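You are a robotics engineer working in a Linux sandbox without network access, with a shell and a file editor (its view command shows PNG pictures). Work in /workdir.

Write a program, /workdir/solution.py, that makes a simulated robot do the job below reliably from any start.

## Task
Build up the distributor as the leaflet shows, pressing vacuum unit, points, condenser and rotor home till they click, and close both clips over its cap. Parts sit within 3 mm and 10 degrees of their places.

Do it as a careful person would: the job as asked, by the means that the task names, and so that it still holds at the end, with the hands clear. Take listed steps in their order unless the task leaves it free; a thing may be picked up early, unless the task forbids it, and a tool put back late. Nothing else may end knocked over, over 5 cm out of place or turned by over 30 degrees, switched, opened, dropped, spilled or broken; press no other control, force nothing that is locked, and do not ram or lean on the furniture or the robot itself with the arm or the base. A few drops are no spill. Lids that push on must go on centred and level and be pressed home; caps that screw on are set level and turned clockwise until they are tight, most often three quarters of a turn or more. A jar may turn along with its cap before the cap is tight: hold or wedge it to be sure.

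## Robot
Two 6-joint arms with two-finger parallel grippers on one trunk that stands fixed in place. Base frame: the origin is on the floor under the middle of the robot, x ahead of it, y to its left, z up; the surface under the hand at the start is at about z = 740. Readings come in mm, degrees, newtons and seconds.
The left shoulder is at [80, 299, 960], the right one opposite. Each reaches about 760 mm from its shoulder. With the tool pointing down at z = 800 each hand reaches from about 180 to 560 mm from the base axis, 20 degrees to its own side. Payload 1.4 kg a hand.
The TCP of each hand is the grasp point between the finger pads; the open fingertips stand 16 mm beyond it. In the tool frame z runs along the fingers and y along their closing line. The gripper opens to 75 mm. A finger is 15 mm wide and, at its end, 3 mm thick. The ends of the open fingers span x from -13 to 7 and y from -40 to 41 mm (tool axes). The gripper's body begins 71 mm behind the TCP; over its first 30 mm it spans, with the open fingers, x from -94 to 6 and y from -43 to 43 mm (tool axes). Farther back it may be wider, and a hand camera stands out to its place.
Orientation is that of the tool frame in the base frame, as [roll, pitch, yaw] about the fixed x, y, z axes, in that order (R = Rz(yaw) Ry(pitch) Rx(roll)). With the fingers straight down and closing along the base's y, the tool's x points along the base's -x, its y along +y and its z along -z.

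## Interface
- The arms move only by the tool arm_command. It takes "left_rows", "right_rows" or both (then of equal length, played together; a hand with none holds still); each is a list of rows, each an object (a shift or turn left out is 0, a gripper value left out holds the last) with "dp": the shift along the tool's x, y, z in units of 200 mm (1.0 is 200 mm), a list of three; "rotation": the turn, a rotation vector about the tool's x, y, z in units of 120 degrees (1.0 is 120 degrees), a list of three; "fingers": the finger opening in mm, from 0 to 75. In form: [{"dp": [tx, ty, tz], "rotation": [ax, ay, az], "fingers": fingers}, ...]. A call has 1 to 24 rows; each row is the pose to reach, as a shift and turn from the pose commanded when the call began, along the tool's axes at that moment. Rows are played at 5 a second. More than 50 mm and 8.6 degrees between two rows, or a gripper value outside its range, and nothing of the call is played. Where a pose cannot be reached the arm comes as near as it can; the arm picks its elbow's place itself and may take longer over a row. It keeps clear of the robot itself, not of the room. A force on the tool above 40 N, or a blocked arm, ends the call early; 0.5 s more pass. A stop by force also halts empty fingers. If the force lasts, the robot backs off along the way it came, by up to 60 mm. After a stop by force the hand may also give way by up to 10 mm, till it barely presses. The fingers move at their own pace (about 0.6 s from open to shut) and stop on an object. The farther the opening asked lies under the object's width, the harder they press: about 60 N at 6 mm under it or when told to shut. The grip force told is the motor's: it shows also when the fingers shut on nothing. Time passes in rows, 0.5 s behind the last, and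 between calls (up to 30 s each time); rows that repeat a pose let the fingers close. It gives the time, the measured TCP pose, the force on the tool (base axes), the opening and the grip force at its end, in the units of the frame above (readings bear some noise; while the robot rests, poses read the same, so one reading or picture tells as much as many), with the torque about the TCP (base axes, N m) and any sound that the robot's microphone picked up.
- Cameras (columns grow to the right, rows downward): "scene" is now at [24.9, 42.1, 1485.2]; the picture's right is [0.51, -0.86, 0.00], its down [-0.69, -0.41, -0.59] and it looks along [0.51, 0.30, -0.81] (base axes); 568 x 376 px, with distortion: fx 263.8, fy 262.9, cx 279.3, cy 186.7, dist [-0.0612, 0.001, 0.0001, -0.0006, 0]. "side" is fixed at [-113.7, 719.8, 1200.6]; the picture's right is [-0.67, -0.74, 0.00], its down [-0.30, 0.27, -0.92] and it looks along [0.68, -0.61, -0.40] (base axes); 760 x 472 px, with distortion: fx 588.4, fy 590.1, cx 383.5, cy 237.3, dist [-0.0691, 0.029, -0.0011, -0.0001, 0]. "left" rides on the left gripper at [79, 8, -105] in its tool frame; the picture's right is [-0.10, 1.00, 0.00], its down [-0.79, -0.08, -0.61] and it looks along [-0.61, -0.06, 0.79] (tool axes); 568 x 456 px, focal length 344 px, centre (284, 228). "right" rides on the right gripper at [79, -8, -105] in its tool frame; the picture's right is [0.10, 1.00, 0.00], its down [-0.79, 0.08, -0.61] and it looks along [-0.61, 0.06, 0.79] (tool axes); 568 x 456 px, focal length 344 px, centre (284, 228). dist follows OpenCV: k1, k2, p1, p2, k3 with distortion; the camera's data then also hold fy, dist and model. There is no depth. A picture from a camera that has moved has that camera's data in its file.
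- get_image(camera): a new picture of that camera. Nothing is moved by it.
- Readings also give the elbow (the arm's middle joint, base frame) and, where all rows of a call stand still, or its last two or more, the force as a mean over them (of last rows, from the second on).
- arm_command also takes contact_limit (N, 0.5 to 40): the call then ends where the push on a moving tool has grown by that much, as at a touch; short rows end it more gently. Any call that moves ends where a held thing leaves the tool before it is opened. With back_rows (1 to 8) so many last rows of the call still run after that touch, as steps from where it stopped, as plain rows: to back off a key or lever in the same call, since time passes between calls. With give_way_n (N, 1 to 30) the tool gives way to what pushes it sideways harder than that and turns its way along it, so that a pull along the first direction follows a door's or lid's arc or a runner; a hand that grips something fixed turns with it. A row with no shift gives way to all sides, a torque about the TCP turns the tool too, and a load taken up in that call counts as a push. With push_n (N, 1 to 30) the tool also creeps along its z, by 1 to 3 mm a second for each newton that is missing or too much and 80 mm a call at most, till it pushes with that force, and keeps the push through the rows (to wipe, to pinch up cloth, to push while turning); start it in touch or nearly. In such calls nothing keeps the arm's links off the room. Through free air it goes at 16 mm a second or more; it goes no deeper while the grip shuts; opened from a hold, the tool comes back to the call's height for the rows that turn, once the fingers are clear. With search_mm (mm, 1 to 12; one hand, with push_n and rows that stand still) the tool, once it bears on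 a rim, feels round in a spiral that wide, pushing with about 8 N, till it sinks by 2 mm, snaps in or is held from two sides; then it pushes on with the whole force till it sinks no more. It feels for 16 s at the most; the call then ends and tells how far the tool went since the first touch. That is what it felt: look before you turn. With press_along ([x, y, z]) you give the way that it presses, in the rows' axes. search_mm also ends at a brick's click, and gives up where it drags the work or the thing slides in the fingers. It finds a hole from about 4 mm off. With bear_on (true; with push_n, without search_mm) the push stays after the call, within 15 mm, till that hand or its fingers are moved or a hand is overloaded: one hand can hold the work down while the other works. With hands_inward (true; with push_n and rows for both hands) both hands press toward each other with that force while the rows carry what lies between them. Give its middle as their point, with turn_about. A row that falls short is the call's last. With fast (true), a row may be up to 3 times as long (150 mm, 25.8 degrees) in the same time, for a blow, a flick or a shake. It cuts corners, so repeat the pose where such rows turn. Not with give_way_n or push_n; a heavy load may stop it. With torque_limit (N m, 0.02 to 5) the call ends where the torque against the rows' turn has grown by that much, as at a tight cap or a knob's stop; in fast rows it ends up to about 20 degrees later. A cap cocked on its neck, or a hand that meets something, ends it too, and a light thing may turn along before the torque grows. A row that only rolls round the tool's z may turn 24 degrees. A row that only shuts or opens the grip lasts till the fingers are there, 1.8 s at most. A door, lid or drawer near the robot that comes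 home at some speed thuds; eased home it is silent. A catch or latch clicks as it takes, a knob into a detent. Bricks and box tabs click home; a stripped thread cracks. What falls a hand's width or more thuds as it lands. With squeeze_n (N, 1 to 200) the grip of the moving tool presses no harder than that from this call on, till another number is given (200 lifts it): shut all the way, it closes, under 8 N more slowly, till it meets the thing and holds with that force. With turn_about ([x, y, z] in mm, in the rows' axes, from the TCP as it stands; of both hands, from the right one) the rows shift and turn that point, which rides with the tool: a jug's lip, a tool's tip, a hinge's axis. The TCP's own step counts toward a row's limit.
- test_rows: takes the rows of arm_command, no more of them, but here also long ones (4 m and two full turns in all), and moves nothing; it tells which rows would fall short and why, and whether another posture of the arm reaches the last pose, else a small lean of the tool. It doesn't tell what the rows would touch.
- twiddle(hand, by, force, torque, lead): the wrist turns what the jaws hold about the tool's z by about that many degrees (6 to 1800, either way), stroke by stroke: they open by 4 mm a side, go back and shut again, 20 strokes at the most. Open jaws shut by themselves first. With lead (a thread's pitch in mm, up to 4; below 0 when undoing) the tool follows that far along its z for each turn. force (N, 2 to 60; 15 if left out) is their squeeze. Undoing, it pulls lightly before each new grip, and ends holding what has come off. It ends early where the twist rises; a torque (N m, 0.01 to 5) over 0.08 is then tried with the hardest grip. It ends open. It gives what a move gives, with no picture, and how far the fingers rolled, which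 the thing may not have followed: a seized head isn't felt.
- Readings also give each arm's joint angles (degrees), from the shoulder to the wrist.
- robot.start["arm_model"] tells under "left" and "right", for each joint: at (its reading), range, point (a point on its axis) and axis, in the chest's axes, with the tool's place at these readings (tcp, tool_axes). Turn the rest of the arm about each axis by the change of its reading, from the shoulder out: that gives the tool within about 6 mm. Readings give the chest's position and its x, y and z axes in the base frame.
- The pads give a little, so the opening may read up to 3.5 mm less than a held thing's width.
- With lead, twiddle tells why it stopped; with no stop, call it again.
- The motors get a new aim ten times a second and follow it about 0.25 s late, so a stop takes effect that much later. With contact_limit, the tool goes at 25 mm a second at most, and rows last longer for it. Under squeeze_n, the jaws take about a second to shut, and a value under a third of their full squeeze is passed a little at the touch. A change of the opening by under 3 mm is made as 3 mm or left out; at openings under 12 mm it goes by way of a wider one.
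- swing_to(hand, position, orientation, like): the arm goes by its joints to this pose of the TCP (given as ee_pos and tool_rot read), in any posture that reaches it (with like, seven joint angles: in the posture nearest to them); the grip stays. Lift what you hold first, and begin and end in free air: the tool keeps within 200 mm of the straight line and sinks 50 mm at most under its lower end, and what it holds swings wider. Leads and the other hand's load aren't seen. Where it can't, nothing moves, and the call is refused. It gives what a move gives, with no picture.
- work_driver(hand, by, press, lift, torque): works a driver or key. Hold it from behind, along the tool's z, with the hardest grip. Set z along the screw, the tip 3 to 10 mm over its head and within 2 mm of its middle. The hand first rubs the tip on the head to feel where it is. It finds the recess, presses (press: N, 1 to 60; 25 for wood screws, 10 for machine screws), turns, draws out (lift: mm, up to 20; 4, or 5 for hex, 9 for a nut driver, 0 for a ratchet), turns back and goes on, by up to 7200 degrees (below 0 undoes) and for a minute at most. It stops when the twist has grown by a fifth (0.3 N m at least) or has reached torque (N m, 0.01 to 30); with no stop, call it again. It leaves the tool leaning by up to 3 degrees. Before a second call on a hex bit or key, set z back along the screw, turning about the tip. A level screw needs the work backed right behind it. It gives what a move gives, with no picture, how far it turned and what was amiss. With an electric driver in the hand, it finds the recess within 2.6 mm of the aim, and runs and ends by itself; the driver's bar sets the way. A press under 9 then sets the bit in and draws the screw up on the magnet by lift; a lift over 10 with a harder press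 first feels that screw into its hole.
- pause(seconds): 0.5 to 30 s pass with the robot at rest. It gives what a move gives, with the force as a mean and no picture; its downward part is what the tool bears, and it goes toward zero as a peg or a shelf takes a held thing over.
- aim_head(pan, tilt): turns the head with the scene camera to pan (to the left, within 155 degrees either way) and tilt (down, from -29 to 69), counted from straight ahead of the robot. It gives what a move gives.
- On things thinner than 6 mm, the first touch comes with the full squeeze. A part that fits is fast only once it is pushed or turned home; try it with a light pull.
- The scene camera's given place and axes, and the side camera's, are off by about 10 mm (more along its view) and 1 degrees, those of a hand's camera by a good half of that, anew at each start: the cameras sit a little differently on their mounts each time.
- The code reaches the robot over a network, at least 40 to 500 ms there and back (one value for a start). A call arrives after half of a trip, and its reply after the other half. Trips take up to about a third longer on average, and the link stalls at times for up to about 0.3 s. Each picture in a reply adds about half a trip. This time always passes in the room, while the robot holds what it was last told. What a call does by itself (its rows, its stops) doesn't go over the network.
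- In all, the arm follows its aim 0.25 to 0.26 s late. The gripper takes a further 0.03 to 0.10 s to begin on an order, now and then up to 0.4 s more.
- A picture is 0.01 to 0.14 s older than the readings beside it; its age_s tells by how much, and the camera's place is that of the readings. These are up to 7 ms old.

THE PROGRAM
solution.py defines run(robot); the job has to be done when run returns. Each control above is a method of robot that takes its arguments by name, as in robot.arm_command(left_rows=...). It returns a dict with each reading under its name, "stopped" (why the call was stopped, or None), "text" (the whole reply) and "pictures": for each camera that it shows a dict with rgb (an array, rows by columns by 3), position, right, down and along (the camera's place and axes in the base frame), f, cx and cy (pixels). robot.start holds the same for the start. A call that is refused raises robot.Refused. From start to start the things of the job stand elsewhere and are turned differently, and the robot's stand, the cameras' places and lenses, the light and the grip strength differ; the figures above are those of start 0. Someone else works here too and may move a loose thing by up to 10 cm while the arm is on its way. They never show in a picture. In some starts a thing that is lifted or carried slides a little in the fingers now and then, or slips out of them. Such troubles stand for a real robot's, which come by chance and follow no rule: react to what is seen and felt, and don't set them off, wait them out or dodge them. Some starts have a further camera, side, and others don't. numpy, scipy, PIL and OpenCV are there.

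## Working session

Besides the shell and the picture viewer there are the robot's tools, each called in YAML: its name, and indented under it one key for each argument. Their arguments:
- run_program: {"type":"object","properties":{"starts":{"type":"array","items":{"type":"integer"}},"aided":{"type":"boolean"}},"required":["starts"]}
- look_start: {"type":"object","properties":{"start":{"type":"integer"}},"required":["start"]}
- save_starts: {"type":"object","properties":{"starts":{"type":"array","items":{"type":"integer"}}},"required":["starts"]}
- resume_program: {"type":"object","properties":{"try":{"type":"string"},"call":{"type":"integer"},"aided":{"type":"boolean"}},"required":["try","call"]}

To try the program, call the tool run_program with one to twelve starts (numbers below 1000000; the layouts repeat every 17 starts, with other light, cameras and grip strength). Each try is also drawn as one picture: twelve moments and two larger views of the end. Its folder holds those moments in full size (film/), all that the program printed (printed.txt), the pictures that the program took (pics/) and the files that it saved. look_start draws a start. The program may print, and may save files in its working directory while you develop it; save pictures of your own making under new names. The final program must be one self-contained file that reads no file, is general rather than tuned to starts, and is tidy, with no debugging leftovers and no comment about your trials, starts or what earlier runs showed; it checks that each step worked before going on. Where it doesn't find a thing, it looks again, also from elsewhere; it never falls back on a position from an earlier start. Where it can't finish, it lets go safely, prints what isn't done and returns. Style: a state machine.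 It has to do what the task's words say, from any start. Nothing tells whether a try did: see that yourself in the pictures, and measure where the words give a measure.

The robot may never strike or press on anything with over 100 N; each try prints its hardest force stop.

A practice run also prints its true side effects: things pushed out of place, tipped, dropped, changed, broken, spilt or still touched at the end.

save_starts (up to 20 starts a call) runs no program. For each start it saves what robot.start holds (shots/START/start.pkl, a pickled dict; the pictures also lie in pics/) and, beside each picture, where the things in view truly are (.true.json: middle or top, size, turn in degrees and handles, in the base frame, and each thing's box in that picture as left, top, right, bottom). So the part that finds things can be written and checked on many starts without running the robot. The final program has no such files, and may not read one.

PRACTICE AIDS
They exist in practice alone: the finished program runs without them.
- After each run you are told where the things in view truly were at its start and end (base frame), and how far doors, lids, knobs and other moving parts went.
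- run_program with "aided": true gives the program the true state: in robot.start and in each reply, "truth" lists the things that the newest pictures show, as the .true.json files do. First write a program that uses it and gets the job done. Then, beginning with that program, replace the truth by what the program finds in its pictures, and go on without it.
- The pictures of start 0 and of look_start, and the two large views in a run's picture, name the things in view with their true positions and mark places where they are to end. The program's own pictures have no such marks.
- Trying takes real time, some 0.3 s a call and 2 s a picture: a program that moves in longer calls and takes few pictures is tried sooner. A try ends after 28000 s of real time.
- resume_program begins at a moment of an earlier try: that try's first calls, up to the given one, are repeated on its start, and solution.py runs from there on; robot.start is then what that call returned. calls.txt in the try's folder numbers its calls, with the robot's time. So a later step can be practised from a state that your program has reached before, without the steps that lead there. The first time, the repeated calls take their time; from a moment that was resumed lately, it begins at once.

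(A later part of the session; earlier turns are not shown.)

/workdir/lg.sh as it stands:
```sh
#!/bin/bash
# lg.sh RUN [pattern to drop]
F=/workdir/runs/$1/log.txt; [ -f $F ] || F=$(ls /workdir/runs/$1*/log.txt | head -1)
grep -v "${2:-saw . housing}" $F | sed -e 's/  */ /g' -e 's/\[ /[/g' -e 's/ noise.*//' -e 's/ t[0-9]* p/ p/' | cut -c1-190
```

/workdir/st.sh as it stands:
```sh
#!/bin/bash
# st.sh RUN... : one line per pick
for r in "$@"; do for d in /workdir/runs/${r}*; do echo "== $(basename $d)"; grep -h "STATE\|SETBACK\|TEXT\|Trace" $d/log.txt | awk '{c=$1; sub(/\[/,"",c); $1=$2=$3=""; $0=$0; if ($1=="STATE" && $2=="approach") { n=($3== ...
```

run_program:
  starts: [100,101,102,103,104,105,106,107,108,109,110,111]
  aided: true

```text
start 100: the program ran to its end; ended at 489 s after 214 calls; force stops 0; side effects: none; picture: runs/050_start100/film.png
truly, at the start (base frame, mm): breaker plate middle [413.0, 510.0, 749.0], turned 29.0 degrees; distributor shaft middle [399.0, 50.0, 762.0], turned 161.0 degrees; advance weight middle [491.0, -8.0, 744.0], turned 160.0 degrees; advance weight middle [329.0, -85.0, 744.0], turned 110.0 degrees; distributor cap middle [558.0, -204.0, 790.0], turned 17.0 degrees; vacuum unit middle [380.0, 178.0, 763.0], turned -104.0 degrees; breaker points middle [571.0, 235.0, 747.0], turned -50.0 degrees; condenser middle [452.0, 367.0, 748.0], turned -106.0 degrees; rotor middle [571.0, -101.0, 749.0], turned 42.0 degrees; brass thrust washer middle [398.0, -485.0, 744.0], turned -90.0 degrees; zinc anode middle [398.0, -560.0, 747.0], turned -90.0 degrees; jerky middle [408.0, 680.0, 750.0], turned 0.0 degrees; new propeller middle [523.0, -550.0, 757.0], turned -90.0 degrees; left spring clip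 middle [513.0, 207.0, 812.0], turned to 75.0 degrees (shut 0.0, open 75.0)
truly, at the end (base frame, mm): breaker plate middle [516.0, 175.0, 833.0], turned -78.0 degrees; distributor shaft middle [395.0, 300.0, 762.0], turned -119.0 degrees; advance weight middle [491.0, -8.0, 744.0], turned 160.0 degrees; advance weight middle [329.0, -85.0, 744.0], turned 110.0 degrees; distributor cap middle [558.0, -204.0, 790.0], turned 17.0 degrees; vacuum unit middle [451.0, 125.0, 794.0], turned -90.0 degrees; breaker points middle [571.0, 235.0, 747.0], turned -50.0 degrees; condenser middle [452.0, 367.0, 748.0], turned -106.0 degrees; rotor middle [571.0, -101.0, 749.0], turned 42.0 degrees; brass thrust washer middle [398.0, -485.0, 744.0], turned -90.0 degrees; zinc anode middle [398.0, -560.0, 747.0], turned -90.0 degrees; jerky middle [408.0, 680.0, 750.0], turned 0.0 degrees; left spring clip middle [513.0, 207.0, 812.0], turned to 75.0 degrees (shut 0.0, open 75.0); new propeller middle [523.0, -550.0, 757.0], turned -90.0 degrees
truly, parts that move: left spring clip turns from 0 (shut) to 75 (open) degrees: 75 at the start, 75 to 75 on the way, 75 at the end; right spring clip turns from 0 (shut) to 75 (open) degrees: 75 at the start, 75 to 75 on the way, 75 at the end; green gift box inner wall turns from 90 (shut) to 0 (open) degrees: -0 at the start, -0 to -0 on the way, -0 at the end; green gift box wall top turns from 90 (shut) to 0 (open) degrees: -0 at the start, -0 to -0 on the way, -0 at the end
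Setback: the left arm was stopped: stopped in row 24 (left hand): the held thing left the tool; the commanded pose is now the measured one
Setback: the plate was not found
Setback: the plate was not found
Setback: the plate was not found
Not done: plate, points, condenser, shaft, weight, weight, rotor, cap, clip, clip
step 1 calls 214 pics 72 cpu 73

start 101: the program ran to its end; ended at 1324 s after 517 calls; force stops 0; side effects: none; picture: runs/050_start101/film.png
truly, at the start (base frame, mm): breaker plate middle [603.0, 518.0, 749.0], turned 104.0 degrees; distributor shaft middle [463.0, 11.0, 762.0], turned -94.0 degrees; advance weight middle [411.0, 104.0, 744.0], turned -4.0 degrees; advance weight middle [343.0, -40.0, 744.0], turned -26.0 degrees; distributor cap middle [558.0, -148.0, 790.0], turned -157.0 degrees; vacuum unit middle [375.0, 366.0, 763.0], turned -58.0 degrees; breaker points middle [458.0, 544.0, 747.0], turned 74.0 degrees; condenser middle [361.0, 441.0, 748.0], turned 54.0 degrees; rotor middle [331.0, 95.0, 749.0], turned 14.0 degrees; brass thrust washer middle [398.0, -435.0, 744.0], turned -90.0 degrees; zinc anode middle [398.0, -510.0, 747.0], turned -90.0 degrees; left spring clip middle [513.0, 256.0, 812.0], turned to 75.0 degrees (shut 0.0, open 75.0); new propeller middle [523.0, -500.0, 757.0], turned -90.0 degrees; right spring clip middle [513.0, 94.0, 812.0], turned to 75.0 degrees (shut 0.0, open 75.0)
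truly, at the end (base frame, mm): breaker plate middle [509.0, 175.0, 823.0], turned -89.0 degrees; distributor shaft middle [513.0, 175.0, 821.0], turned 93.0 degrees; advance weight middle [525.0, 163.0, 850.0], turned -88.0 degrees; advance weight middle [501.0, 189.0, 851.0], turned 89.0 degrees; distributor cap middle [513.0, 175.0, 868.0], turned 90.0 degrees; vacuum unit middle [451.0, 175.0, 794.0], turned -90.0 degrees; breaker points middle [513.0, 201.0, 826.0], turned -90.0 degrees; condenser middle [513.0, 149.0, 826.0], turned -90.0 degrees; rotor middle [513.0, 166.0, 867.0], turned -88.0 degrees; brass thrust washer middle [398.0, -435.0, 744.0], turned -90.0 degrees; zinc anode middle [398.0, -510.0, 747.0], turned -90.0 degrees; left spring clip middle [513.0, 231.0, 832.0], turned to 0.0 degrees (shut 0.0, open 75.0); new propeller middle [523.0, -500.0, 757.0], turned -90.0 degrees; jerky middle [408.0, 730.0, 750.0], turned 0.0 degrees
truly, parts that move: left spring clip turns from 0 (shut) to 75 (open) degrees: 75 at the start, -0 to 75 on the way, 0 at the end; right spring clip turns from 0 (shut) to 75 (open) degrees: 75 at the start, -0 to 75 on the way, 0 at the end; green gift box inner wall turns from 90 (shut) to 0 (open) degrees: -0 at the start, -0 to -0 on the way, -0 at the end; green gift box wall top turns from 90 (shut) to 0 (open) degrees: -0 at the start, -0 to -0 on the way, -0 at the end
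The distributor is built up and both clips are closed.
step 10 calls 517 pics 105 cpu 88

start 102: the program ran to its end; ended at 1159 s after 517 calls; force stops 0; side effects: none; picture: runs/050_start102/film.png
truly, at the start (base frame, mm): breaker plate middle [429.0, 418.0, 749.0], turned 0.0 degrees; distributor shaft middle [379.0, 137.0, 762.0], turned 63.0 degrees; advance weight middle [577.0, 300.0, 744.0], turned -10.0 degrees; advance weight middle [571.0, 90.0, 744.0], turned -10.0 degrees; distributor cap middle [418.0, -71.0, 790.0], turned -145.0 degrees; vacuum unit middle [373.0, 313.0, 763.0], turned -110.0 degrees; breaker points middle [519.0, 464.0, 747.0], turned 4.0 degrees; condenser middle [306.0, 320.0, 748.0], turned 35.0 degrees; rotor middle [441.0, 41.0, 749.0], turned 94.0 degrees; brass thrust washer middle [398.0, -435.0, 744.0], turned -90.0 degrees; zinc anode middle [398.0, -510.0, 747.0], turned -90.0 degrees; left spring clip middle [513.0, 256.0, 812.0], turned to 75.0 degrees (shut 0.0, open 75.0); new propeller middle [523.0, -500.0, 757.0], turned -90.0 degrees; right spring clip middle [513.0, 94.0, 812.0], turned to 75.0 degrees (shut 0.0, open 75.0)
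truly, at the end (base frame, mm): breaker plate middle [509.0, 175.0, 823.0], turned -88.0 degrees; distributor shaft middle [513.0, 175.0, 821.0], turned 90.0 degrees; advance weight middle [502.0, 188.0, 851.0], turned 91.0 degrees; distributor cap middle [513.0, 175.0, 868.0], turned -90.0 degrees; vacuum unit middle [451.0, 175.0, 794.0], turned -90.0 degrees; breaker points middle [512.0, 201.0, 826.0], turned -89.0 degrees; condenser middle [514.0, 149.0, 826.0], turned 91.0 degrees; rotor middle [513.0, 166.0, 867.0], turned -90.0 degrees; brass thrust washer middle [398.0, -435.0, 744.0], turned -90.0 degrees; zinc anode middle [398.0, -510.0, 747.0], turned -90.0 degrees; left spring clip middle [513.0, 231.0, 832.0], turned to 0.0 degrees (shut 0.0, open 75.0); new propeller middle [523.0, -500.0, 757.0], turned -90.0 degrees
truly, parts that move: left spring clip turns from 0 (shut) to 75 (open) degrees: 75 at the start, -0 to 75 on the way, 0 at the end; right spring clip turns from 0 (shut) to 75 (open) degrees: 75 at the start, -0 to 75 on the way, -0 at the end; green gift box inner wall turns from 90 (shut) to 0 (open) degrees: -0 at the start, -0 to -0 on the way, -0 at the end
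Setback: the fingers did not close on the weight as they should
Setback: the fingers did not close on the weight as they should
Setback: the weight is no longer where it was
The distributor is built up and both clips are closed.
step 10 calls 517 pics 104 cpu 137

start 103: the program ran to its end; ended at 1578 s after 680 calls; force stops 0; side effects: none; picture: runs/050_start103/film.png
truly, at the start (base frame, mm): breaker plate middle [619.0, 206.0, 749.0], turned -92.0 degrees; distributor shaft middle [433.0, 30.0, 762.0], turned -88.0 degrees; advance weight middle [599.0, 395.0, 744.0], turned -115.0 degrees; advance weight middle [544.0, 66.0, 744.0], turned 132.0 degrees; distributor cap middle [444.0, -189.0, 790.0], turned -174.0 degrees; vacuum unit middle [321.0, 315.0, 763.0], turned -98.0 degrees; breaker points middle [427.0, 166.0, 747.0], turned -8.0 degrees; condenser middle [465.0, 346.0, 748.0], turned -9.0 degrees; rotor middle [371.0, 137.0, 749.0], turned -162.0 degrees; left spring clip middle [513.0, 256.0, 812.0], turned to 75.0 degrees (shut 0.0, open 75.0); right spring clip middle [513.0, 94.0, 812.0], turned to 75.0 degrees (shut 0.0, open 75.0)
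truly, at the end (base frame, mm): breaker plate middle [509.0, 175.0, 823.0], turned -91.0 degrees; distributor shaft middle [513.0, 175.0, 821.0], turned 92.0 degrees; advance weight middle [501.0, 188.0, 851.0], turned 89.0 degrees; advance weight middle [525.0, 162.0, 850.0], turned -91.0 degrees; distributor cap middle [513.0, 176.0, 868.0], turned 90.0 degrees; vacuum unit middle [451.0, 175.0, 794.0], turned -90.0 degrees; breaker points middle [513.0, 201.0, 826.0], turned -91.0 degrees; condenser middle [513.0, 149.0, 826.0], turned 89.0 degrees; rotor middle [513.0, 166.0, 867.0], turned -89.0 degrees; brass thrust washer middle [398.0, -435.0, 744.0], turned -90.0 degrees; zinc anode middle [398.0, -510.0, 747.0], turned -90.0 degrees; left spring clip middle [513.0, 231.0, 832.0], turned to -0.0 degrees (shut 0.0, open 75.0); new propeller middle [523.0, -500.0, 757.0], turned -90.0 degrees; jerky middle [408.0, 730.0, 750.0], turned 0.0 degrees
truly, parts that move: left spring clip turns from 0 (shut) to 75 (open) degrees: 75 at the start, -0 to 75 on the way, -0 at the end; right spring clip turns from 0 (shut) to 75 (open) degrees: 75 at the start, -0 to 75 on the way, 0 at the end
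Setback: the fingers did not close on the vacuum unit as they should
Setback: the vacuum unit is no longer where it was
Setback: the vacuum unit is no longer where it was
Setback: the fingers did not close on the vacuum unit as they should
The distributor is built up and both clips are closed.
step 10 calls 680 pics 136 cpu 183

start 104: the program ran to its end; ended at 1181 s after 512 calls; force stops 0; side effects: none; picture: runs/050_start104/film.png
truly, at the start (base frame, mm): breaker plate middle [395.0, 172.0, 749.0], turned 64.0 degrees; distributor shaft middle [362.0, -277.0, 762.0], turned -99.0 degrees; advance weight middle [378.0, -79.0, 744.0], turned 79.0 degrees; advance weight middle [478.0, -227.0, 744.0], turned -37.0 degrees; distributor cap middle [402.0, -398.0, 790.0], turned -102.0 degrees; vacuum unit middle [335.0, 39.0, 763.0], turned -110.0 degrees; breaker points middle [565.0, -25.0, 747.0], turned -86.0 degrees; condenser middle [540.0, 64.0, 748.0], turned 83.0 degrees; rotor middle [317.0, -117.0, 749.0], turned -102.0 degrees; right spring clip middle [463.0, -156.0, 812.0], turned to 75.0 degrees (shut 0.0, open 75.0); left spring clip middle [463.0, 6.0, 812.0], turned to 75.0 degrees (shut 0.0, open 75.0)
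truly, at the end (base frame, mm): breaker plate middle [459.0, -75.0, 823.0], turned -89.0 degrees; distributor shaft middle [463.0, -75.0, 821.0], turned -88.0 degrees; advance weight middle [452.0, -63.0, 851.0], turned 93.0 degrees; distributor cap middle [463.0, -75.0, 868.0], turned 90.0 degrees; vacuum unit middle [401.0, -75.0, 794.0], turned -90.0 degrees; breaker points middle [463.0, -49.0, 826.0], turned -89.0 degrees; condenser middle [464.0, -101.0, 826.0], turned 91.0 degrees; rotor middle [463.0, -84.0, 867.0], turned -90.0 degrees; jerky middle [358.0, 480.0, 750.0], turned 0.0 degrees; green gift box inner wall middle [423.0, 594.0, 741.0], turned to -0.0 degrees (shut 90.0, open 0.0); brass thrust washer middle [348.0, -685.0, 744.0], turned -90.0 degrees; green gift box wall top middle [423.0, 623.0, 741.0], turned to -0.0 degrees (shut 90.0, open 0.0); smoked cheese middle [513.0, 480.0, 751.0], turned 0.0 degrees; green gift box front wall middle [423.0, 653.0, 741.0], turned to -0.0 degrees (shut 90.0, open 0.0); right spring clip middle [463.0, -131.0, 832.0], turned to -0.0 degrees (shut 0.0, open 75.0); green gift box left side middle [310.0, 761.0, 741.0], turned to -0.0 degrees (shut 90.0, open 0.0)
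truly, parts that move: right spring clip turns from 0 (shut) to 75 (open) degrees: 75 at the start, -0 to 75 on the way, -0 at the end; left spring clip turns from 0 (shut) to 75 (open) degrees: 75 at the start, -0 to 75 on the way, 0 at the end; green gift box inner wall turns from 90 (shut) to 0 (open) degrees: -0 at the start, -0 to -0 on the way, -0 at the end; green gift box left front ear turns from 90 (shut) to 0 (open) degrees: -0 at the start, -0 to -0 on the way, -0 at the end; green gift box wall top turns from 90 (shut) to 0 (open) degrees: -0 at the start, -0 to -0 on the way, -0 at the end; green gift box front wall turns from 90 (shut) to 0 (open) degrees: -0 at the start, -0 to -0 on the way, -0 at the end; green gift box left side turns from 90 (shut) to 0 (open) degrees: -0 at the start, -0 to -0 on the way, -0 at the end
Setback: the fingers do not get round the weight
Setback: the cap is no longer where it was
The distributor is built up and both clips are closed.
step 10 calls 512 pics 108 cpu 92

start 105: the program ran to its end; ended at 1196 s after 513 calls; force stops 0; side effects: none; picture: runs/050_start105/film.png
truly, at the start (base frame, mm): breaker plate middle [328.0, -244.0, 749.0], turned 73.0 degrees; distributor shaft middle [381.0, -463.0, 762.0], turned -88.0 degrees; advance weight middle [552.0, -394.0, 744.0], turned -153.0 degrees; advance weight middle [418.0, -291.0, 744.0], turned 76.0 degrees; distributor cap middle [221.0, -477.0, 790.0], turned -105.0 degrees; vacuum unit middle [496.0, -79.0, 763.0], turned -117.0 degrees; breaker points middle [724.0, -183.0, 747.0], turned -75.0 degrees; condenser middle [694.0, -261.0, 748.0], turned -20.0 degrees; rotor middle [276.0, -608.0, 749.0], turned -27.0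 degrees; right spring clip middle [429.0, -367.0, 812.0], turned to 75.0 degrees (shut 0.0, open 75.0); left spring clip middle [544.0, -252.0, 812.0], turned to 75.0 degrees (shut 0.0, open 75.0)
truly, at the end (base frame, mm): breaker plate middle [484.0, -307.0, 823.0], turned -136.0 degrees; distributor shaft middle [487.0, -310.0, 821.0], turned -136.0 degrees; advance weight middle [488.0, -293.0, 851.0], turned 44.0 degrees; advance weight middle [485.0, -327.0, 850.0], turned -136.0 degrees; distributor cap middle [487.0, -309.0, 868.0], turned 45.0 degrees; vacuum unit middle [443.0, -266.0, 794.0], turned -135.0 degrees; breaker points middle [505.0, -291.0, 826.0], turned -136.0 degrees; condenser middle [468.0, -328.0, 826.0], turned -136.0 degrees; rotor middle [480.0, -316.0, 867.0], turned -135.0 degrees; right spring clip middle [447.0, -350.0, 832.0], turned to 0.0 degrees (shut 0.0, open 75.0); left spring clip middle [526.0, -270.0, 832.0], turned to 0.0 degrees (shut 0.0, open 75.0)
truly, parts that move: right spring clip turns from 0 (shut) to 75 (open) degrees: 75 at the start, -0 to 75 on the way, 0 at the end; left spring clip turns from 0 (shut) to 75 (open) degrees: 75 at the start, -0 to 75 on the way, 0 at the end; green gift box inner wall turns from 90 (shut) to 0 (open) degrees: -0 at the start, -0 to -0 on the way, -0 at the end
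The distributor is built up and both clips are closed.
step 10 calls 513 pics 111 cpu 188

start 106: the program ran to its end; ended at 1172 s after 454 calls; force stops 0; side effects: none; picture: runs/050_start106/film.png
truly, at the start (base frame, mm): breaker plate middle [256.0, 61.0, 749.0], turned 56.0 degrees; distributor shaft middle [355.0, -79.0, 762.0], turned 32.0 degrees; advance weight middle [383.0, -300.0, 744.0], turned 70.0 degrees; advance weight middle [406.0, -226.0, 744.0], turned -147.0 degrees; distributor cap middle [649.0, -316.0, 790.0], turned 119.0 degrees; vacuum unit middle [395.0, 190.0, 763.0], turned -72.0 degrees; breaker points middle [419.0, 285.0, 747.0], turned 0.0 degrees; condenser middle [521.0, 124.0, 748.0], turned 48.0 degrees; rotor middle [343.0, 54.0, 749.0], turned -88.0 degrees; jerky middle [358.0, 580.0, 750.0], turned 0.0 degrees; brass thrust washer middle [348.0, -585.0, 744.0], turned -90.0 degrees; zinc anode middle [348.0, -660.0, 747.0], turned -90.0 degrees; smoked cheese middle [513.0, 580.0, 751.0], turned 0.0 degrees; green gift box inner wall middle [423.0, 694.0, 741.0], turned to -0.0 degrees (shut 90.0, open 0.0); green gift box left front ear middle [310.0, 754.0, 741.0], turned to -0.0 degrees (shut 90.0, open 0.0); green gift box wall top middle [423.0, 723.0, 741.0], turned to -0.0 degrees (shut 90.0, open 0.0)
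truly, at the end (base frame, mm): breaker plate middle [459.0, 25.0, 823.0], turned -88.0 degrees; distributor shaft middle [463.0, 25.0, 821.0], turned 94.0 degrees; advance weight middle [451.0, 38.0, 851.0], turned 90.0 degrees; advance weight middle [476.0, 11.0, 850.0], turned -90.0 degrees; distributor cap middle [463.0, 25.0, 868.0], turned 90.0 degrees; vacuum unit middle [401.0, 25.0, 794.0], turned -90.0 degrees; rotor middle [463.0, 16.0, 867.0], turned -90.0 degrees; jerky middle [358.0, 580.0, 750.0], turned 0.0 degrees; brass thrust washer middle [348.0, -585.0, 744.0], turned -90.0 degrees; zinc anode middle [348.0, -660.0, 747.0], turned -90.0 degrees; smoked cheese middle [513.0, 580.0, 751.0], turned 0.0 degrees; green gift box left front ear middle [310.0, 754.0, 741.0], turned to -0.0 degrees (shut 90.0, open 0.0); green gift box inner wall middle [423.0, 694.0, 741.0], turned to -0.0 degrees (shut 90.0, open 0.0); new propeller middle [473.0, -650.0, 757.0], turned -90.0 degrees
truly, parts that move: green gift box inner wall turns from 90 (shut) to 0 (open) degrees: -0 at the start, -0 to -0 on the way, -0 at the end; green gift box left front ear turns from 90 (shut) to 0 (open) degrees: -0 at the start, -0 to -0 on the way, -0 at the end; green gift box wall top turns from 90 (shut) to 0 (open) degrees: -0 at the start, -0 to -0 on the way, -0 at the end; left spring clip turns from 0 (shut) to 75 (open) degrees: 75 at the start, -0 to 75 on the way, -0 at the end; right spring clip turns from 0 (shut) to 75 (open) degrees: 75 at the start, -0 to 75 on the way, 0 at the end
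The distributor is built up and both clips are closed.
step 10 calls 454 pics 92 cpu 72

start 107: the program ran to its end; ended at 1454 s after 599 calls; force stops 0; side effects: none; picture: runs/050_start107/film.png
truly, at the start (base frame, mm): breaker plate middle [452.0, 23.0, 749.0], turned 99.0 degrees; distributor shaft middle [502.0, 331.0, 762.0], turned 47.0 degrees; advance weight middle [311.0, 51.0, 744.0], turned -68.0 degrees; advance weight middle [465.0, -100.0, 744.0], turned -167.0 degrees; distributor cap middle [611.0, -120.0, 790.0], turned 76.0 degrees; vacuum unit middle [349.0, 314.0, 763.0], turned -86.0 degrees; breaker points middle [419.0, 244.0, 747.0], turned 126.0 degrees; condenser middle [407.0, 453.0, 748.0], turned 147.0 degrees; rotor middle [619.0, 120.0, 749.0], turned -78.0 degrees; right spring clip middle [513.0, 94.0, 812.0], turned to 75.0 degrees (shut 0.0, open 75.0); left spring clip middle [513.0, 256.0, 812.0], turned to 75.0 degrees (shut 0.0, open 75.0)
truly, at the end (base frame, mm): breaker plate middle [509.0, 175.0, 823.0], turned -89.0 degrees; distributor shaft middle [513.0, 175.0, 821.0], turned 95.0 degrees; advance weight middle [501.0, 187.0, 851.0], turned 97.0 degrees; advance weight middle [526.0, 161.0, 850.0], turned -89.0 degrees; distributor cap middle [513.0, 175.0, 868.0], turned 90.0 degrees; vacuum unit middle [451.0, 175.0, 794.0], turned -90.0 degrees; breaker points middle [513.0, 201.0, 826.0], turned -89.0 degrees; condenser middle [513.0, 149.0, 826.0], turned -89.0 degrees; rotor middle [513.0, 166.0, 867.0], turned -89.0 degrees; brass thrust washer middle [398.0, -435.0, 744.0], turned -90.0 degrees; zinc anode middle [398.0, -510.0, 747.0], turned -90.0 degrees;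 new propeller middle [523.0, -500.0, 757.0], turned -90.0 degrees; left spring clip middle [513.0, 231.0, 832.0], turned to 0.0 degrees (shut 0.0, open 75.0); jerky middle [408.0, 730.0, 750.0], turned 0.0 degrees
truly, parts that move: right spring clip turns from 0 (shut) to 75 (open) degrees: 75 at the start, -0 to 75 on the way, 0 at the end; left spring clip turns from 0 (shut) to 75 (open) degrees: 75 at the start, -0 to 75 on the way, 0 at the end; green gift box inner wall turns from 90 (shut) to 0 (open) degrees: -0 at the start, -0 to -0 on the way, -0 at the end
Setback: the left hand is held up
Setback: the left arm was stopped: out of reach
Setback: no way was found to seat the vacuum unit
Setback: the vacuum unit is not seen in the fingers
The distributor is built up and both clips are closed.
step 10 calls 599 pics 122 cpu 119

start 108: the program ran to its end; ended at 1122 s after 492 calls; force stops 0; side effects: none; picture: runs/050_start108/film.png
truly, at the start (base frame, mm): breaker plate middle [350.0, 252.0, 749.0], turned 50.0 degrees; distributor shaft middle [393.0, 88.0, 762.0], turned -140.0 degrees; advance weight middle [401.0, -22.0, 744.0], turned 149.0 degrees; advance weight middle [384.0, 57.0, 744.0], turned -107.0 degrees; distributor cap middle [525.0, 42.0, 790.0], turned -122.0 degrees; vacuum unit middle [495.0, 347.0, 763.0], turned -116.0 degrees; breaker points middle [436.0, 281.0, 747.0], turned 13.0 degrees; condenser middle [408.0, 345.0, 748.0], turned -136.0 degrees; rotor middle [597.0, 280.0, 749.0], turned -49.0 degrees; left spring clip middle [513.0, 307.0, 812.0], turned to 75.0 degrees (shut 0.0, open 75.0); right spring clip middle [513.0, 144.0, 812.0], turned to 75.0 degrees (shut 0.0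, open 75.0)
truly, at the end (base frame, mm): breaker plate middle [509.0, 225.0, 823.0], turned -89.0 degrees; distributor shaft middle [513.0, 225.0, 821.0], turned -91.0 degrees; advance weight middle [524.0, 211.0, 850.0], turned -92.0 degrees; advance weight middle [502.0, 238.0, 851.0], turned 89.0 degrees; distributor cap middle [513.0, 226.0, 868.0], turned -90.0 degrees; vacuum unit middle [451.0, 225.0, 794.0], turned -90.0 degrees; breaker points middle [512.0, 251.0, 826.0], turned -90.0 degrees; condenser middle [513.0, 199.0, 826.0], turned -89.0 degrees; rotor middle [513.0, 216.0, 867.0], turned -90.0 degrees; zinc anode middle [398.0, -460.0, 747.0], turned -90.0 degrees; brass thrust washer middle [398.0, -385.0, 744.0], turned -90.0 degrees; left spring clip middle [513.0, 282.0, 832.0], turned to -0.0 degrees (shut 0.0, open 75.0); new propeller middle [523.0, -450.0, 757.0], turned -90.0 degrees; right spring clip middle [513.0, 169.0, 832.0], turned to 0.0 degrees (shut 0.0, open 75.0)
truly, parts that move: left spring clip turns from 0 (shut) to 75 (open) degrees: 75 at the start, -0 to 75 on the way, -0 at the end; right spring clip turns from 0 (shut) to 75 (open) degrees: 75 at the start, -0 to 75 on the way, 0 at the end; green gift box inner wall turns from 90 (shut) to 0 (open) degrees: -0 at the start, -0 to -0 on the way, -0 at the end
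The distributor is built up and both clips are closed.
step 10 calls 492 pics 106 cpu 97

start 109: the program ran to its end; ended at 1338 s after 558 calls; force stops 0; side effects: none; picture: runs/050_start109/film.png
truly, at the start (base frame, mm): breaker plate middle [379.0, 177.0, 749.0], turned 141.0 degrees; distributor shaft middle [494.0, 19.0, 762.0], turned -162.0 degrees; advance weight middle [317.0, 79.0, 744.0], turned -57.0 degrees; advance weight middle [411.0, -110.0, 744.0], turned 47.0 degrees; distributor cap middle [662.0, -164.0, 790.0], turned -38.0 degrees; vacuum unit middle [399.0, 305.0, 763.0], turned -65.0 degrees; breaker points middle [509.0, 493.0, 747.0], turned -167.0 degrees; condenser middle [595.0, 304.0, 748.0], turned -122.0 degrees; rotor middle [610.0, 96.0, 749.0], turned 40.0 degrees; left spring clip middle [513.0, 257.0, 812.0], turned to 75.0 degrees (shut 0.0, open 75.0); brass thrust washer middle [398.0, -435.0, 744.0], turned -90.0 degrees; zinc anode middle [398.0, -510.0, 747.0], turned -90.0 degrees; right spring clip middle [513.0, 94.0, 812.0], turned to 75.0 degrees (shut 0.0, open 75.0); new propeller middle [523.0, -500.0, 757.0], turned -90.0 degrees
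truly, at the end (base frame, mm): breaker plate middle [509.0, 175.0, 823.0], turned -90.0 degrees; distributor shaft middle [513.0, 176.0, 821.0], turned 94.0 degrees; advance weight middle [502.0, 188.0, 851.0], turned 96.0 degrees; advance weight middle [525.0, 162.0, 850.0], turned -89.0 degrees; distributor cap middle [512.0, 175.0, 868.0], turned -90.0 degrees; vacuum unit middle [451.0, 175.0, 794.0], turned -90.0 degrees; breaker points middle [513.0, 201.0, 826.0], turned -90.0 degrees; condenser middle [513.0, 149.0, 826.0], turned 90.0 degrees; rotor middle [513.0, 167.0, 867.0], turned -89.0 degrees; brass thrust washer middle [398.0, -435.0, 744.0], turned -90.0 degrees; zinc anode middle [398.0, -510.0, 747.0], turned -90.0 degrees; left spring clip middle [513.0, 232.0, 832.0], turned to -0.0 degrees (shut 0.0, open 75.0); new propeller middle [523.0, -500.0, 757.0], turned -90.0 degrees
truly, parts that move: left spring clip turns from 0 (shut) to 75 (open) degrees: 75 at the start, -0 to 75 on the way, -0 at the end; right spring clip turns from 0 (shut) to 75 (open) degrees: 75 at the start, -0 to 75 on the way, 0 at the end; green gift box inner wall turns from 90 (shut) to 0 (open) degrees: -0 at the start, -0 to -0 on the way, -0 at the end
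The distributor is built up and both clips are closed.
step 10 calls 558 pics 113 cpu 89

start 110: the program ran to its end; ended at 1157 s after 480 calls; force stops 1, the hardest at 40 N; side effects: none; picture: runs/050_start110/film.png
truly, at the start (base frame, mm): breaker plate middle [483.0, 243.0, 749.0], turned -45.0 degrees; distributor shaft middle [368.0, -78.0, 763.0], turned -125.0 degrees; advance weight middle [525.0, 6.0, 744.0], turned 177.0 degrees; advance weight middle [238.0, -88.0, 744.0], turned -144.0 degrees; distributor cap middle [337.0, -260.0, 790.0], turned -148.0 degrees; vacuum unit middle [283.0, 139.0, 763.0], turned -67.0 degrees; breaker points middle [327.0, 246.0, 747.0], turned -44.0 degrees; condenser middle [426.0, 469.0, 748.0], turned -103.0 degrees; rotor middle [526.0, -152.0, 749.0], turned 150.0 degrees; left spring clip middle [413.0, 156.0, 812.0], turned to 75.0 degrees (shut 0.0, open 75.0); right spring clip middle [413.0, -6.0, 812.0], turned to 75.0 degrees (shut 0.0, open 75.0); distributor leaflet middle [677.0, 75.0, 873.0], turned -90.0 degrees
truly, at the end (base frame, mm): distributor shaft middle [413.0, 75.0, 821.0], turned 95.0 degrees; advance weight middle [425.0, 62.0, 850.0], turned -86.0 degrees; advance weight middle [401.0, 87.0, 851.0], turned 95.0 degrees; distributor cap middle [413.0, 75.0, 868.0], turned -90.0 degrees; vacuum unit middle [351.0, 75.0, 794.0], turned -90.0 degrees; breaker points middle [412.0, 101.0, 826.0], turned -89.0 degrees; condenser middle [414.0, 49.0, 826.0], turned 91.0 degrees; rotor middle [413.0, 66.0, 867.0], turned -89.0 degrees; brass thrust washer middle [298.0, -535.0, 744.0], turned -90.0 degrees; zinc anode middle [298.0, -610.0, 747.0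], turned -90.0 degrees; jerky middle [308.0, 630.0, 750.0], turned 0.0 degrees; new propeller middle [423.0, -600.0, 757.0], turned -90.0 degrees; left spring clip middle [413.0, 131.0, 832.0], turned to -0.0 degrees (shut 0.0, open 75.0); smoked cheese middle [463.0, 630.0, 751.0], turned 0.0 degrees; green gift box inner wall middle [373.0, 744.0, 741.0], turned to -0.0 degrees (shut 90.0, open 0.0)
truly, parts that move: left spring clip turns from 0 (shut) to 75 (open) degrees: 75 at the start, -0 to 75 on the way, -0 at the end; right spring clip turns from 0 (shut) to 75 (open) degrees: 75 at the start, -0 to 75 on the way, 0 at the end; green gift box inner wall turns from 90 (shut) to 0 (open) degrees: -0 at the start, -0 to -0 on the way, -0 at the end; green gift box wall top turns from 90 (shut) to 0 (open) degrees: -0 at the start, -0 to -0 on the way, -0 at the end; green gift box front wall turns from 90 (shut) to 0 (open) degrees: -0 at the start, -0 to -0 on the way, -0 at the end
The distributor is built up and both clips are closed.
step 10 calls 480 pics 104 cpu 81

start 111: the program ran to its end; ended at 1412 s after 602 calls; force stops 0; side effects: none; picture: runs/050_start111/film.png
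truly, at the start (base frame, mm): breaker plate middle [618.0, 75.0, 749.0], turned -171.0 degrees; distributor shaft middle [496.0, 262.0, 787.0], turned 164.0 degrees; advance weight middle [290.0, 121.0, 744.0], turned -87.0 degrees; advance weight middle [338.0, -113.0, 744.0], turned -5.0 degrees; distributor cap middle [377.0, 27.0, 790.0], turned -80.0 degrees; vacuum unit middle [326.0, 190.0, 763.0], turned -101.0 degrees; breaker points middle [644.0, 190.0, 747.0], turned 119.0 degrees; condenser middle [412.0, 211.0, 748.0], turned 140.0 degrees; rotor middle [511.0, -217.0, 749.0], turned -53.0 degrees; left spring clip middle [513.0, 207.0, 812.0], turned to 75.0 degrees (shut 0.0, open 75.0); right spring clip middle [513.0, 44.0, 812.0], turned to 75.0 degrees (shut 0.0, open 75.0)
truly, at the end (base frame, mm): breaker plate middle [509.0, 125.0, 823.0], turned -89.0 degrees; distributor shaft middle [513.0, 126.0, 821.0], turned -87.0 degrees; advance weight middle [501.0, 138.0, 850.0], turned 93.0 degrees; advance weight middle [525.0, 113.0, 850.0], turned -90.0 degrees; distributor cap middle [512.0, 125.0, 868.0], turned -90.0 degrees; vacuum unit middle [451.0, 125.0, 794.0], turned -90.0 degrees; breaker points middle [513.0, 151.0, 826.0], turned -90.0 degrees; condenser middle [513.0, 99.0, 826.0], turned 90.0 degrees; rotor middle [513.0, 117.0, 867.0], turned -89.0 degrees; brass thrust washer middle [398.0, -485.0, 744.0], turned -90.0 degrees; zinc anode middle [398.0, -560.0, 747.0], turned -90.0 degrees; new propeller middle [523.0, -550.0, 757.0], turned -90.0 degrees; left spring clip middle [513.0, 182.0, 832.0], turned to -0.0 degrees (shut 0.0, open 75.0)
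truly, parts that move: left spring clip turns from 0 (shut) to 75 (open) degrees: 75 at the start, -0 to 75 on the way, -0 at the end; right spring clip turns from 0 (shut) to 75 (open) degrees: 75 at the start, -0 to 75 on the way, 0 at the end; green gift box inner wall turns from 90 (shut) to 0 (open) degrees: -0 at the start, -0 to -0 on the way, -0 at the end
Setback: the fingers do not get round the weight
Setback: the fingers do not get round the weight
The distributor is built up and both clips are closed.
step 10 calls 602 pics 120 cpu 97
```

```bash
cd /workdir; for s in 100 102 103 104 107 111; do ./st.sh 050_start$s | grep "==\|<" | cut -c1-330; done; ./lg.sh 050_start100 "saw . housing\|glide" | awk '{c=substr($1,2)+0; if (c>=70 && c<=112) print}' | cut -c1-220 | head -50
```

```text
== 050_start100
108 plate l 10/10:STOP <123:  the left arm was stopped: stopped in row 24 (left hand): the held thing left the tool; the commanded pose is now the measured one> seek <154:  the plate was not found> seek <183:  the plate was not found> seek <212:  the plate was not found> give_up 
== 050_start102
315 weight l 24/24:<325:  the fingers did not close on the weight as they should> 
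334 weight r 50/50:<344:  the fingers did not close on the weight as they should> 
346 weight r 50/50:<348:  the weight is no longer where it was> seek 
== 050_start103
30 vacuum l 15/18:insert press STOP shift_grip <65:  the fingers did not close on the vacuum unit as they should> seek 
72 vacuum l 50/42:<74:  the vacuum unit is no longer where it was> seek 
79 vacuum l 34/24:<81:  the vacuum unit is no longer where it was> seek 
86 vacuum l 39/18:insert press STOP shift_grip <116:  the fingers did not close on the vacuum unit as they should> seek 
== 050_start104
325 weight r 10/10:<335:  the fingers do not get round the weight> 
428 cap r 0/0:<431:  the cap is no longer where it was> seek orient 
== 050_start107
52 vacuum l 25/24:insert press STOP shift_grip <86:  the left hand is held up> <88:  the left arm was stopped: out of reach> seek 
94 vacuum l 20/20:shove <102:  no way was found to seat the vacuum unit> seek 
105 vacuum l 49/48:<121:  the vacuum unit is not seen in the fingers> set_down 
== 050_start111
358 weight l 10/10:<367:  the fingers do not get round the weight> 
420 weight l 20/20:<429:  the fingers do not get round the weight> 
[70 p20] held shaft 0.53 0.71 0.69 vs prior [-2.86 -0.36 1.07 -1.61 -0.48 4.69] open 10.9
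[74 p20] STATE choose 
[74 p20] STATE approach vacuum unit left tilt 24/24 w45.6 cost 1.8 final True firm True shoved False from [406.43 -51.97 762.6 ] to [470.94 127.86 794.13]
[77 p21] saw l vacuum unit 0.50 0.74 1.00 at [407.33 -63.76 763.09] miss [-0.01 0. 0.65 0.47 -0. 0. ]
[77 p21] STATE choose 
[77 p21] STATE approach vacuum unit left tilt 23/24 w45.6 cost 1.7 final True firm True shoved False from [407.33 -63.76 763.09] to [470.94 127.86 794.13]
[79 p22] saw l vacuum unit 0.49 0.77 1.00 at [405.55 -65.52 763.16] miss [-0.01 0. 0.7 -1.05 0. 0. ]
[79 p22] STATE grip 
[81 p23] saw l vacuum unit 0.44 0.74 1.00 at [405.92 -65.41 763.38] miss [0.79 0.47 0.51 -0.65 0.04 0.25]
[90 p24] held vacuum unit 0.40 0.77 1.00 vs prior [-0.54 0.02 -1.99 0.4 -0.59 -0.55] open 44.4
[90 p24] STATE convey 
[90 p24] STATE line_up vacuum unit left tilt 22/23 w45.6 cost 2.0 final True firm True shoved False from [405.92 -65.41 763.38] to [470.94 127.86 794.13]
[92 p25] held vacuum unit 0.41 0.72 1.00 vs prior [-0.6 -0. -1.9 -0.23 -0.49 -0.59] open 44.4
[92 p25] SIGHT miss [-38.81 -0.76 0.66] rot [0.9 -0. -0. ] F [-0.6 -0.6 0.9] truth [([413.0, 123.0, 794.0], -90.0, 90)]
[94 p26] held vacuum unit 0.40 0.73 1.00 vs prior [-0.48 -0.03 -1.96 -1.26 -0.49 -0.01] open 44.4
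[94 p26] SIGHT miss [-22.92 0.26 -1.82] rot [1.5 0.3 -0.3] F [-2. 0.3 -1.3] truth [([429.0, 125.0, 792.0], -91.0, 90)]
[94 p26] STATE insert 
[98 p26] wiggle [-11.4 1.3 -0.7] -> [-1.6 1.1 0.7] F [-0.9 0.1 -1.3]
[99 p27] held vacuum unit 0.40 0.69 1.00 vs prior [-0.29 0.03 -2.09 -0.39 -0.22 -0.36] open 44.4
[99 p27] SIGHT miss [-1.99 0.93 0.34] rot [-1. -0.6 0.5] F [-0.9 0.1 -1.3] truth [([450.0, 125.0, 794.0], -89.0, 91)]
[100 p27] STATE press 
[101 p27] wiggle [-2.3 0.7 -0.9] -> [-0.3 2.5 -0.1] F [-5.4 0.9 0.2]
[102 p27] push 8 miss [0. 2.4 0.9] F [-2.1 -0.7 -0.5] clicks 0
[103 p27] push 14 miss [0. 2.4 0.5] F [-3.4 -0.5 -1.5] clicks 0
[104 p27] TEXT None snap [] []
[104 p27] push 19 miss [1. 2.7 0.7] F [-4.2 0.1 0.7] clicks 1
[104 p27] STATE release 
[105 p27] push 0 miss [-0.8 2. -0. ] F [-1.2 0.4 -1.2] clicks 1
[108 p27] STATE check 
[108 p27] STATE choose 
[108 p27] STATE approach plate left tilt 10/10 w23.2 cost 0.2 final True firm True shoved False from [398.72 512.01 749.02] to [501.82 127.79 814.01]
[111 p28] saw l plate 0.58 0.80 1.00 at [399.61 513.03 748.95] miss [0.01 0.05 -0.38 0.29 -0.06 -0. ]
[111 p28] STATE grip 
```

View /workdir/runs/050_start100/film.png

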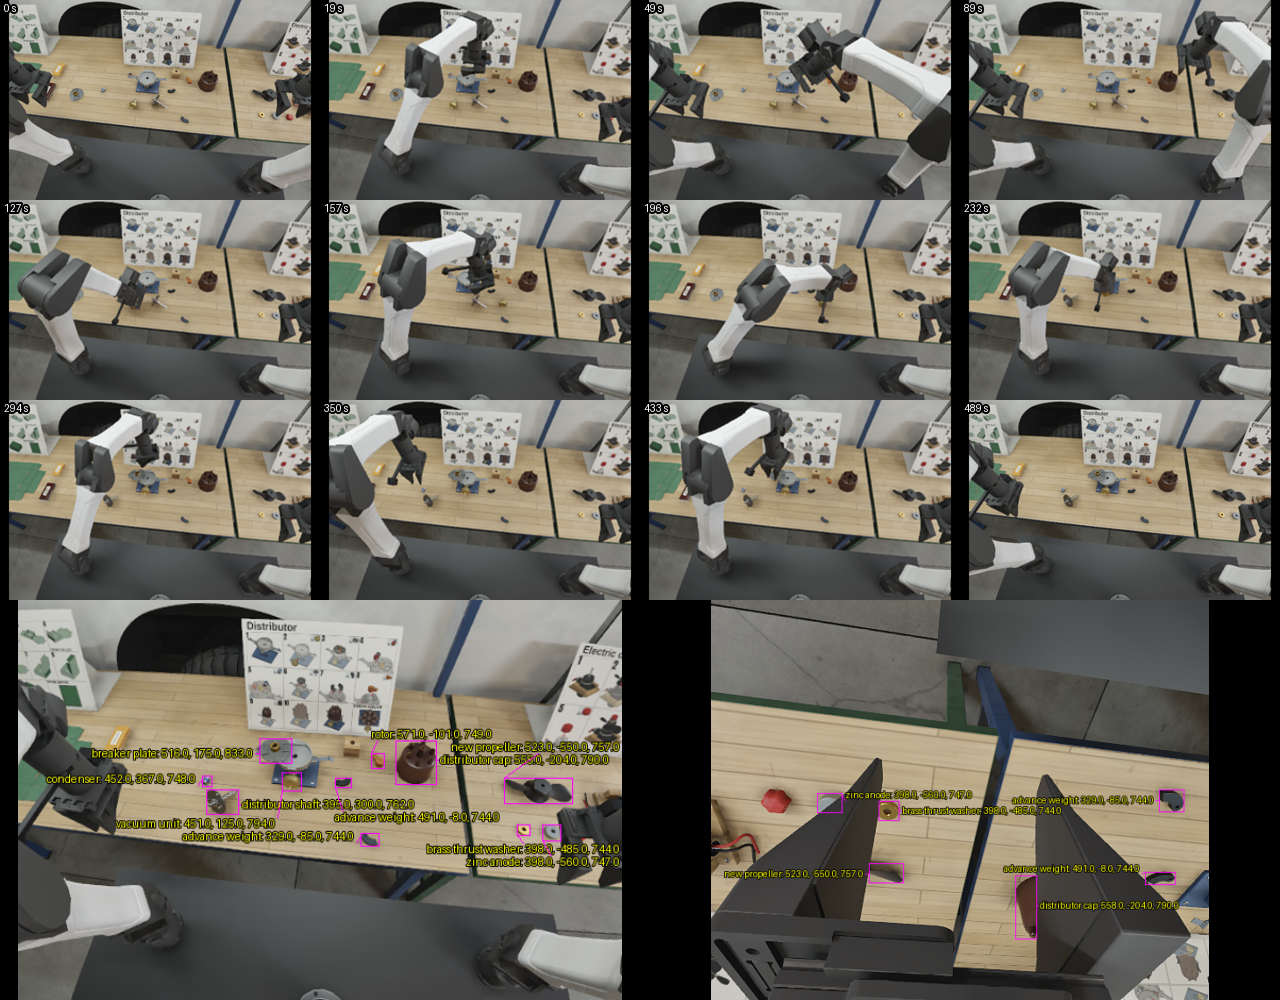

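```bash
cd /workdir && ./lg.sh 050_start103 "saw . housing\|glide\|STATE \(choose\|recover\|convey\)" | awk '{c=substr($1,2)+0; if (c>=43 && c<=75 || c>=100 && c<=160) print}' | cut -c1-200 | head -90
```

```text
[46 p14] held vacuum unit 0.43 0.79 1.00 vs prior [-0.65 -0.22 0.26 0.08 0.15 0.18] open 44.4
[46 p14] STATE line_up vacuum unit left tilt 18/18 w45.6 cost 2.0 final True firm True shoved False from [326.85 316.2 762.3 ] to [487.67 176.15 794.08]
[48 p15] held vacuum unit 0.42 0.74 1.00 vs prior [-0.29 -0.21 -0.29 -0.2 -0.07 0. ] open 44.4
[48 p15] SIGHT miss [-40.33 0.3 0.88] rot [0.4 -0.1 0.1] F [-0.3 0.5 -0.2] truth [([412.0, 175.0, 795.0], -90.0, 90)]
[50 p16] held vacuum unit 0.41 0.67 1.00 vs prior [-0.27 -0.16 -0.29 0.16 -0.18 -0.11] open 44.4
[50 p16] SIGHT miss [-21.02 -0.16 0.38] rot [-0.1 -0.3 0.2] F [-3.4 0.6 -1. ] truth [([431.0, 175.0, 794.0], -90.0, 90)]
[50 p16] STATE insert 
[54 p16] wiggle [-7.1 0.1 0.2] -> [-1.7 -0.2 0.8] F [-1.9 0.3 -1.3]
[55 p17] held vacuum unit 0.41 0.65 1.00 vs prior [-0.11 -0.15 -0.33 -0.49 0.2 -0.06] open 44.4
[55 p17] SIGHT miss [-2.01 0.3 0.15] rot [0.2 -0.9 0.4] F [-1.9 0.3 -1.3] truth [([450.0, 175.0, 794.0], -90.0, 91)]
[56 p17] STATE press 
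[57 p17] wiggle [-2.1 0.3 -0.2] -> [-0.4 1.4 -0.6] F [-6. 0.5 -0.8]
[58 p17] push 8 miss [-0.5 0.5 0.5] F [-3.2 0.4 -1.7] clicks 0
[59 p17] push 14 miss [-0.1 1.9 0.6] F [-4.2 -0.1 -1.6] clicks 0
[60 p17] push 19 miss [-0. 1.9 0.6] F [-1.5 -0.9 -1.3] clicks 0
[61 p17] TEXT stopped in row 10 (left hand): the arm was blocked; the commanded pose is now the measured one None [] []
[61 p17] push 24 miss [-16.6 4.2 -0.9] F [-1. 0.6 -0.2] clicks 0
[61 p17] STATE shift_grip 
[62 p17] push 0 miss [5.7 0.4 -2.6] F [-2.4 0.7 1.8] clicks 0
[65 p17] SETBACK shift_grip the fingers did not close on the vacuum unit as they should
[68 p17] STATE seek 
[72 p18] saw l cap 0.48 0.72 0.82 at [451.46 -190.71 789.92] miss [-0.01 -0.18 -0.38 -0.02 0.04 -0.04]
[72 p18] saw l plate 0.63 0.89 1.00 at [623.54 208.02 748.76] miss [0.3 1.17 -0.63 0.09 0.13 0.34]
[72 p18] saw l vacuum unit 0.40 0.77 1.00 at [445.9 164.95 764.05] miss [0.06 0. 0.46 -0.18 -0. 0. ]
[72 p18] STATE approach vacuum unit left tilt 50/42 w45.6 cost 5.6 final True firm True shoved False from [445.9 164.95 764.05] to [487.66 176.15 794.08]
[74 p19] SETBACK approach the vacuum unit is no longer where it was
[75 p19] STATE seek 
[105 p28] wiggle [-5.8 0.3 -0.5] -> [-1.6 -0.1 0.6] F [-2.9 0.8 -1.7]
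[106 p29] held vacuum unit 0.41 0.65 1.00 vs prior [-0.15 -0.11 -0.18 -0.08 0.34 -0.3 ] open 44.4
[106 p29] SIGHT miss [-2.17 0.26 0.03] rot [-1. -0.5 0.5] F [-2.9 0.8 -1.7] truth [([450.0, 175.0, 794.0], -90.0, 90)]
[107 p29] STATE press 
[108 p29] wiggle [-2.5 0.1 -0.9] -> [-0.6 1. -0.4] F [-6.6 0.9 -0.6]
[109 p29] push 8 miss [-0.6 0.7 0.6] F [-1.4 -0.9 -2.1] clicks 0
[110 p29] push 14 miss [-0.4 1.6 0.6] F [-1.1 0.4 -1.2] clicks 0
[111 p29] push 19 miss [-0.3 1.7 0.5] F [-2.4 -1. -1.2] clicks 0
[112 p29] TEXT stopped in row 9 (left hand): the arm was blocked; the commanded pose is now the measured one None [] []
[112 p29] push 24 miss [-19.7 4. -1.2] F [-2.4 -0.1 0.3] clicks 0
[112 p29] STATE shift_grip 
[113 p29] push 0 miss [8.7 0.5 -3. ] F [-0.5 -0.2 1.1] clicks 0
[116 p29] SETBACK shift_grip the fingers did not close on the vacuum unit as they should
[119 p29] STATE seek 
[122 p30] saw l cap 0.49 0.78 0.64 at [451.43 -190.11 789.93] miss [-0.29 -0.66 -0.42 -0.02 0.04 -0.07]
[122 p30] saw l plate 0.63 0.92 0.99 at [623.7 208.16 748.59] miss [0.13 0.08 -0.11 0.01 0.03 0.14]
[124 p31] saw l cap 0.51 0.72 1.00 at [451.5 -190.21 789.93] miss [0.27 0.59 0.26 -0.03 -0.01 0.1 ]
[124 p31] saw l plate 0.61 0.88 0.96 at [623.7 208.2 748.56] miss [-0.02 0.26 -0.26 0.01 0.07 0.08]
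[124 p31] saw l vacuum unit 0.37 0.70 1.00 at [446.81 169.21 765.49] miss [0.34 0. 2.75 -0.68 -0. -0. ]
[124 p31] STATE approach vacuum unit left tilt 49/42 w45.6 cost 9.5 final True firm True shoved False from [446.81 169.21 765.49] to [487.66 176.16 794.07]
[126 p32] saw l vacuum unit 0.35 0.51 1.00 at [446.08 174.55 776.32] miss [1.16 0. 13.33 1.94 -0. -0. ]
[126 p32] STATE approach vacuum unit right tilt 53/48 w45.6 cost 8.3 final True firm True shoved False from [446.08 174.55 776.32] to [487.66 176.16 794.07]
[132 p33] saw r vacuum unit 0.38 0.57 1.00 at [444.1 176.13 776.75] miss [0.68 -0. 14.08 0.32 -0. -0. ]
[132 p33] STATE grip 
[134 p34] saw r vacuum unit 0.40 0.22 1.00 at [443.88 176.12 777. ] miss [-0.29 -0.17 2.66 -3.64 -1.9 -0.44]
[141 p35] held vacuum unit 0.41 0.48 1.00 vs prior [0. 0. -0. 0. 0. 0.] open 44.4
[141 p35] STATE set_down vacuum unit right tilt 46/42 w45.6 cost 4.2 final False firm True shoved False from [443.88 176.12 777. ] to [375.2 235.97 762.92]
[143 p36] held vacuum unit 0.44 0.40 1.00 vs prior [1.6 -0.06 -2.81 0.04 -5.69 2.03] open 44.4
[147 p36] STATE approach vacuum unit left tilt -6/-6 w45.6 cost 2.8 final False firm True shoved False from [348.09 220.32 762.6 ] to [379.39 220.32 762.92]
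[152 p37] saw l vacuum unit 0.43 0.54 1.00 at [355.38 239.99 761.26] miss [2.2 -0. -2.71 -3.05 -0. -0. ]
[152 p37] STATE approach vacuum unit left tilt 9/48 w45.6 cost 6.5 final True firm True shoved False from [355.38 239.99 761.26] to [487.66 176.15 794.07]
[154 p38] saw l vacuum unit 0.41 0.68 1.00 at [359.25 241.82 759.91] miss [3.06 0. -3.77 -1.87 -0. 0. ]
[154 p38] STATE grip 
[156 p39] saw l vacuum unit 0.42 0.66 1.00 at [358.12 241.39 761.56] miss [-2.8 0.25 -0.01 -0.91 1.66 -0.63]
```

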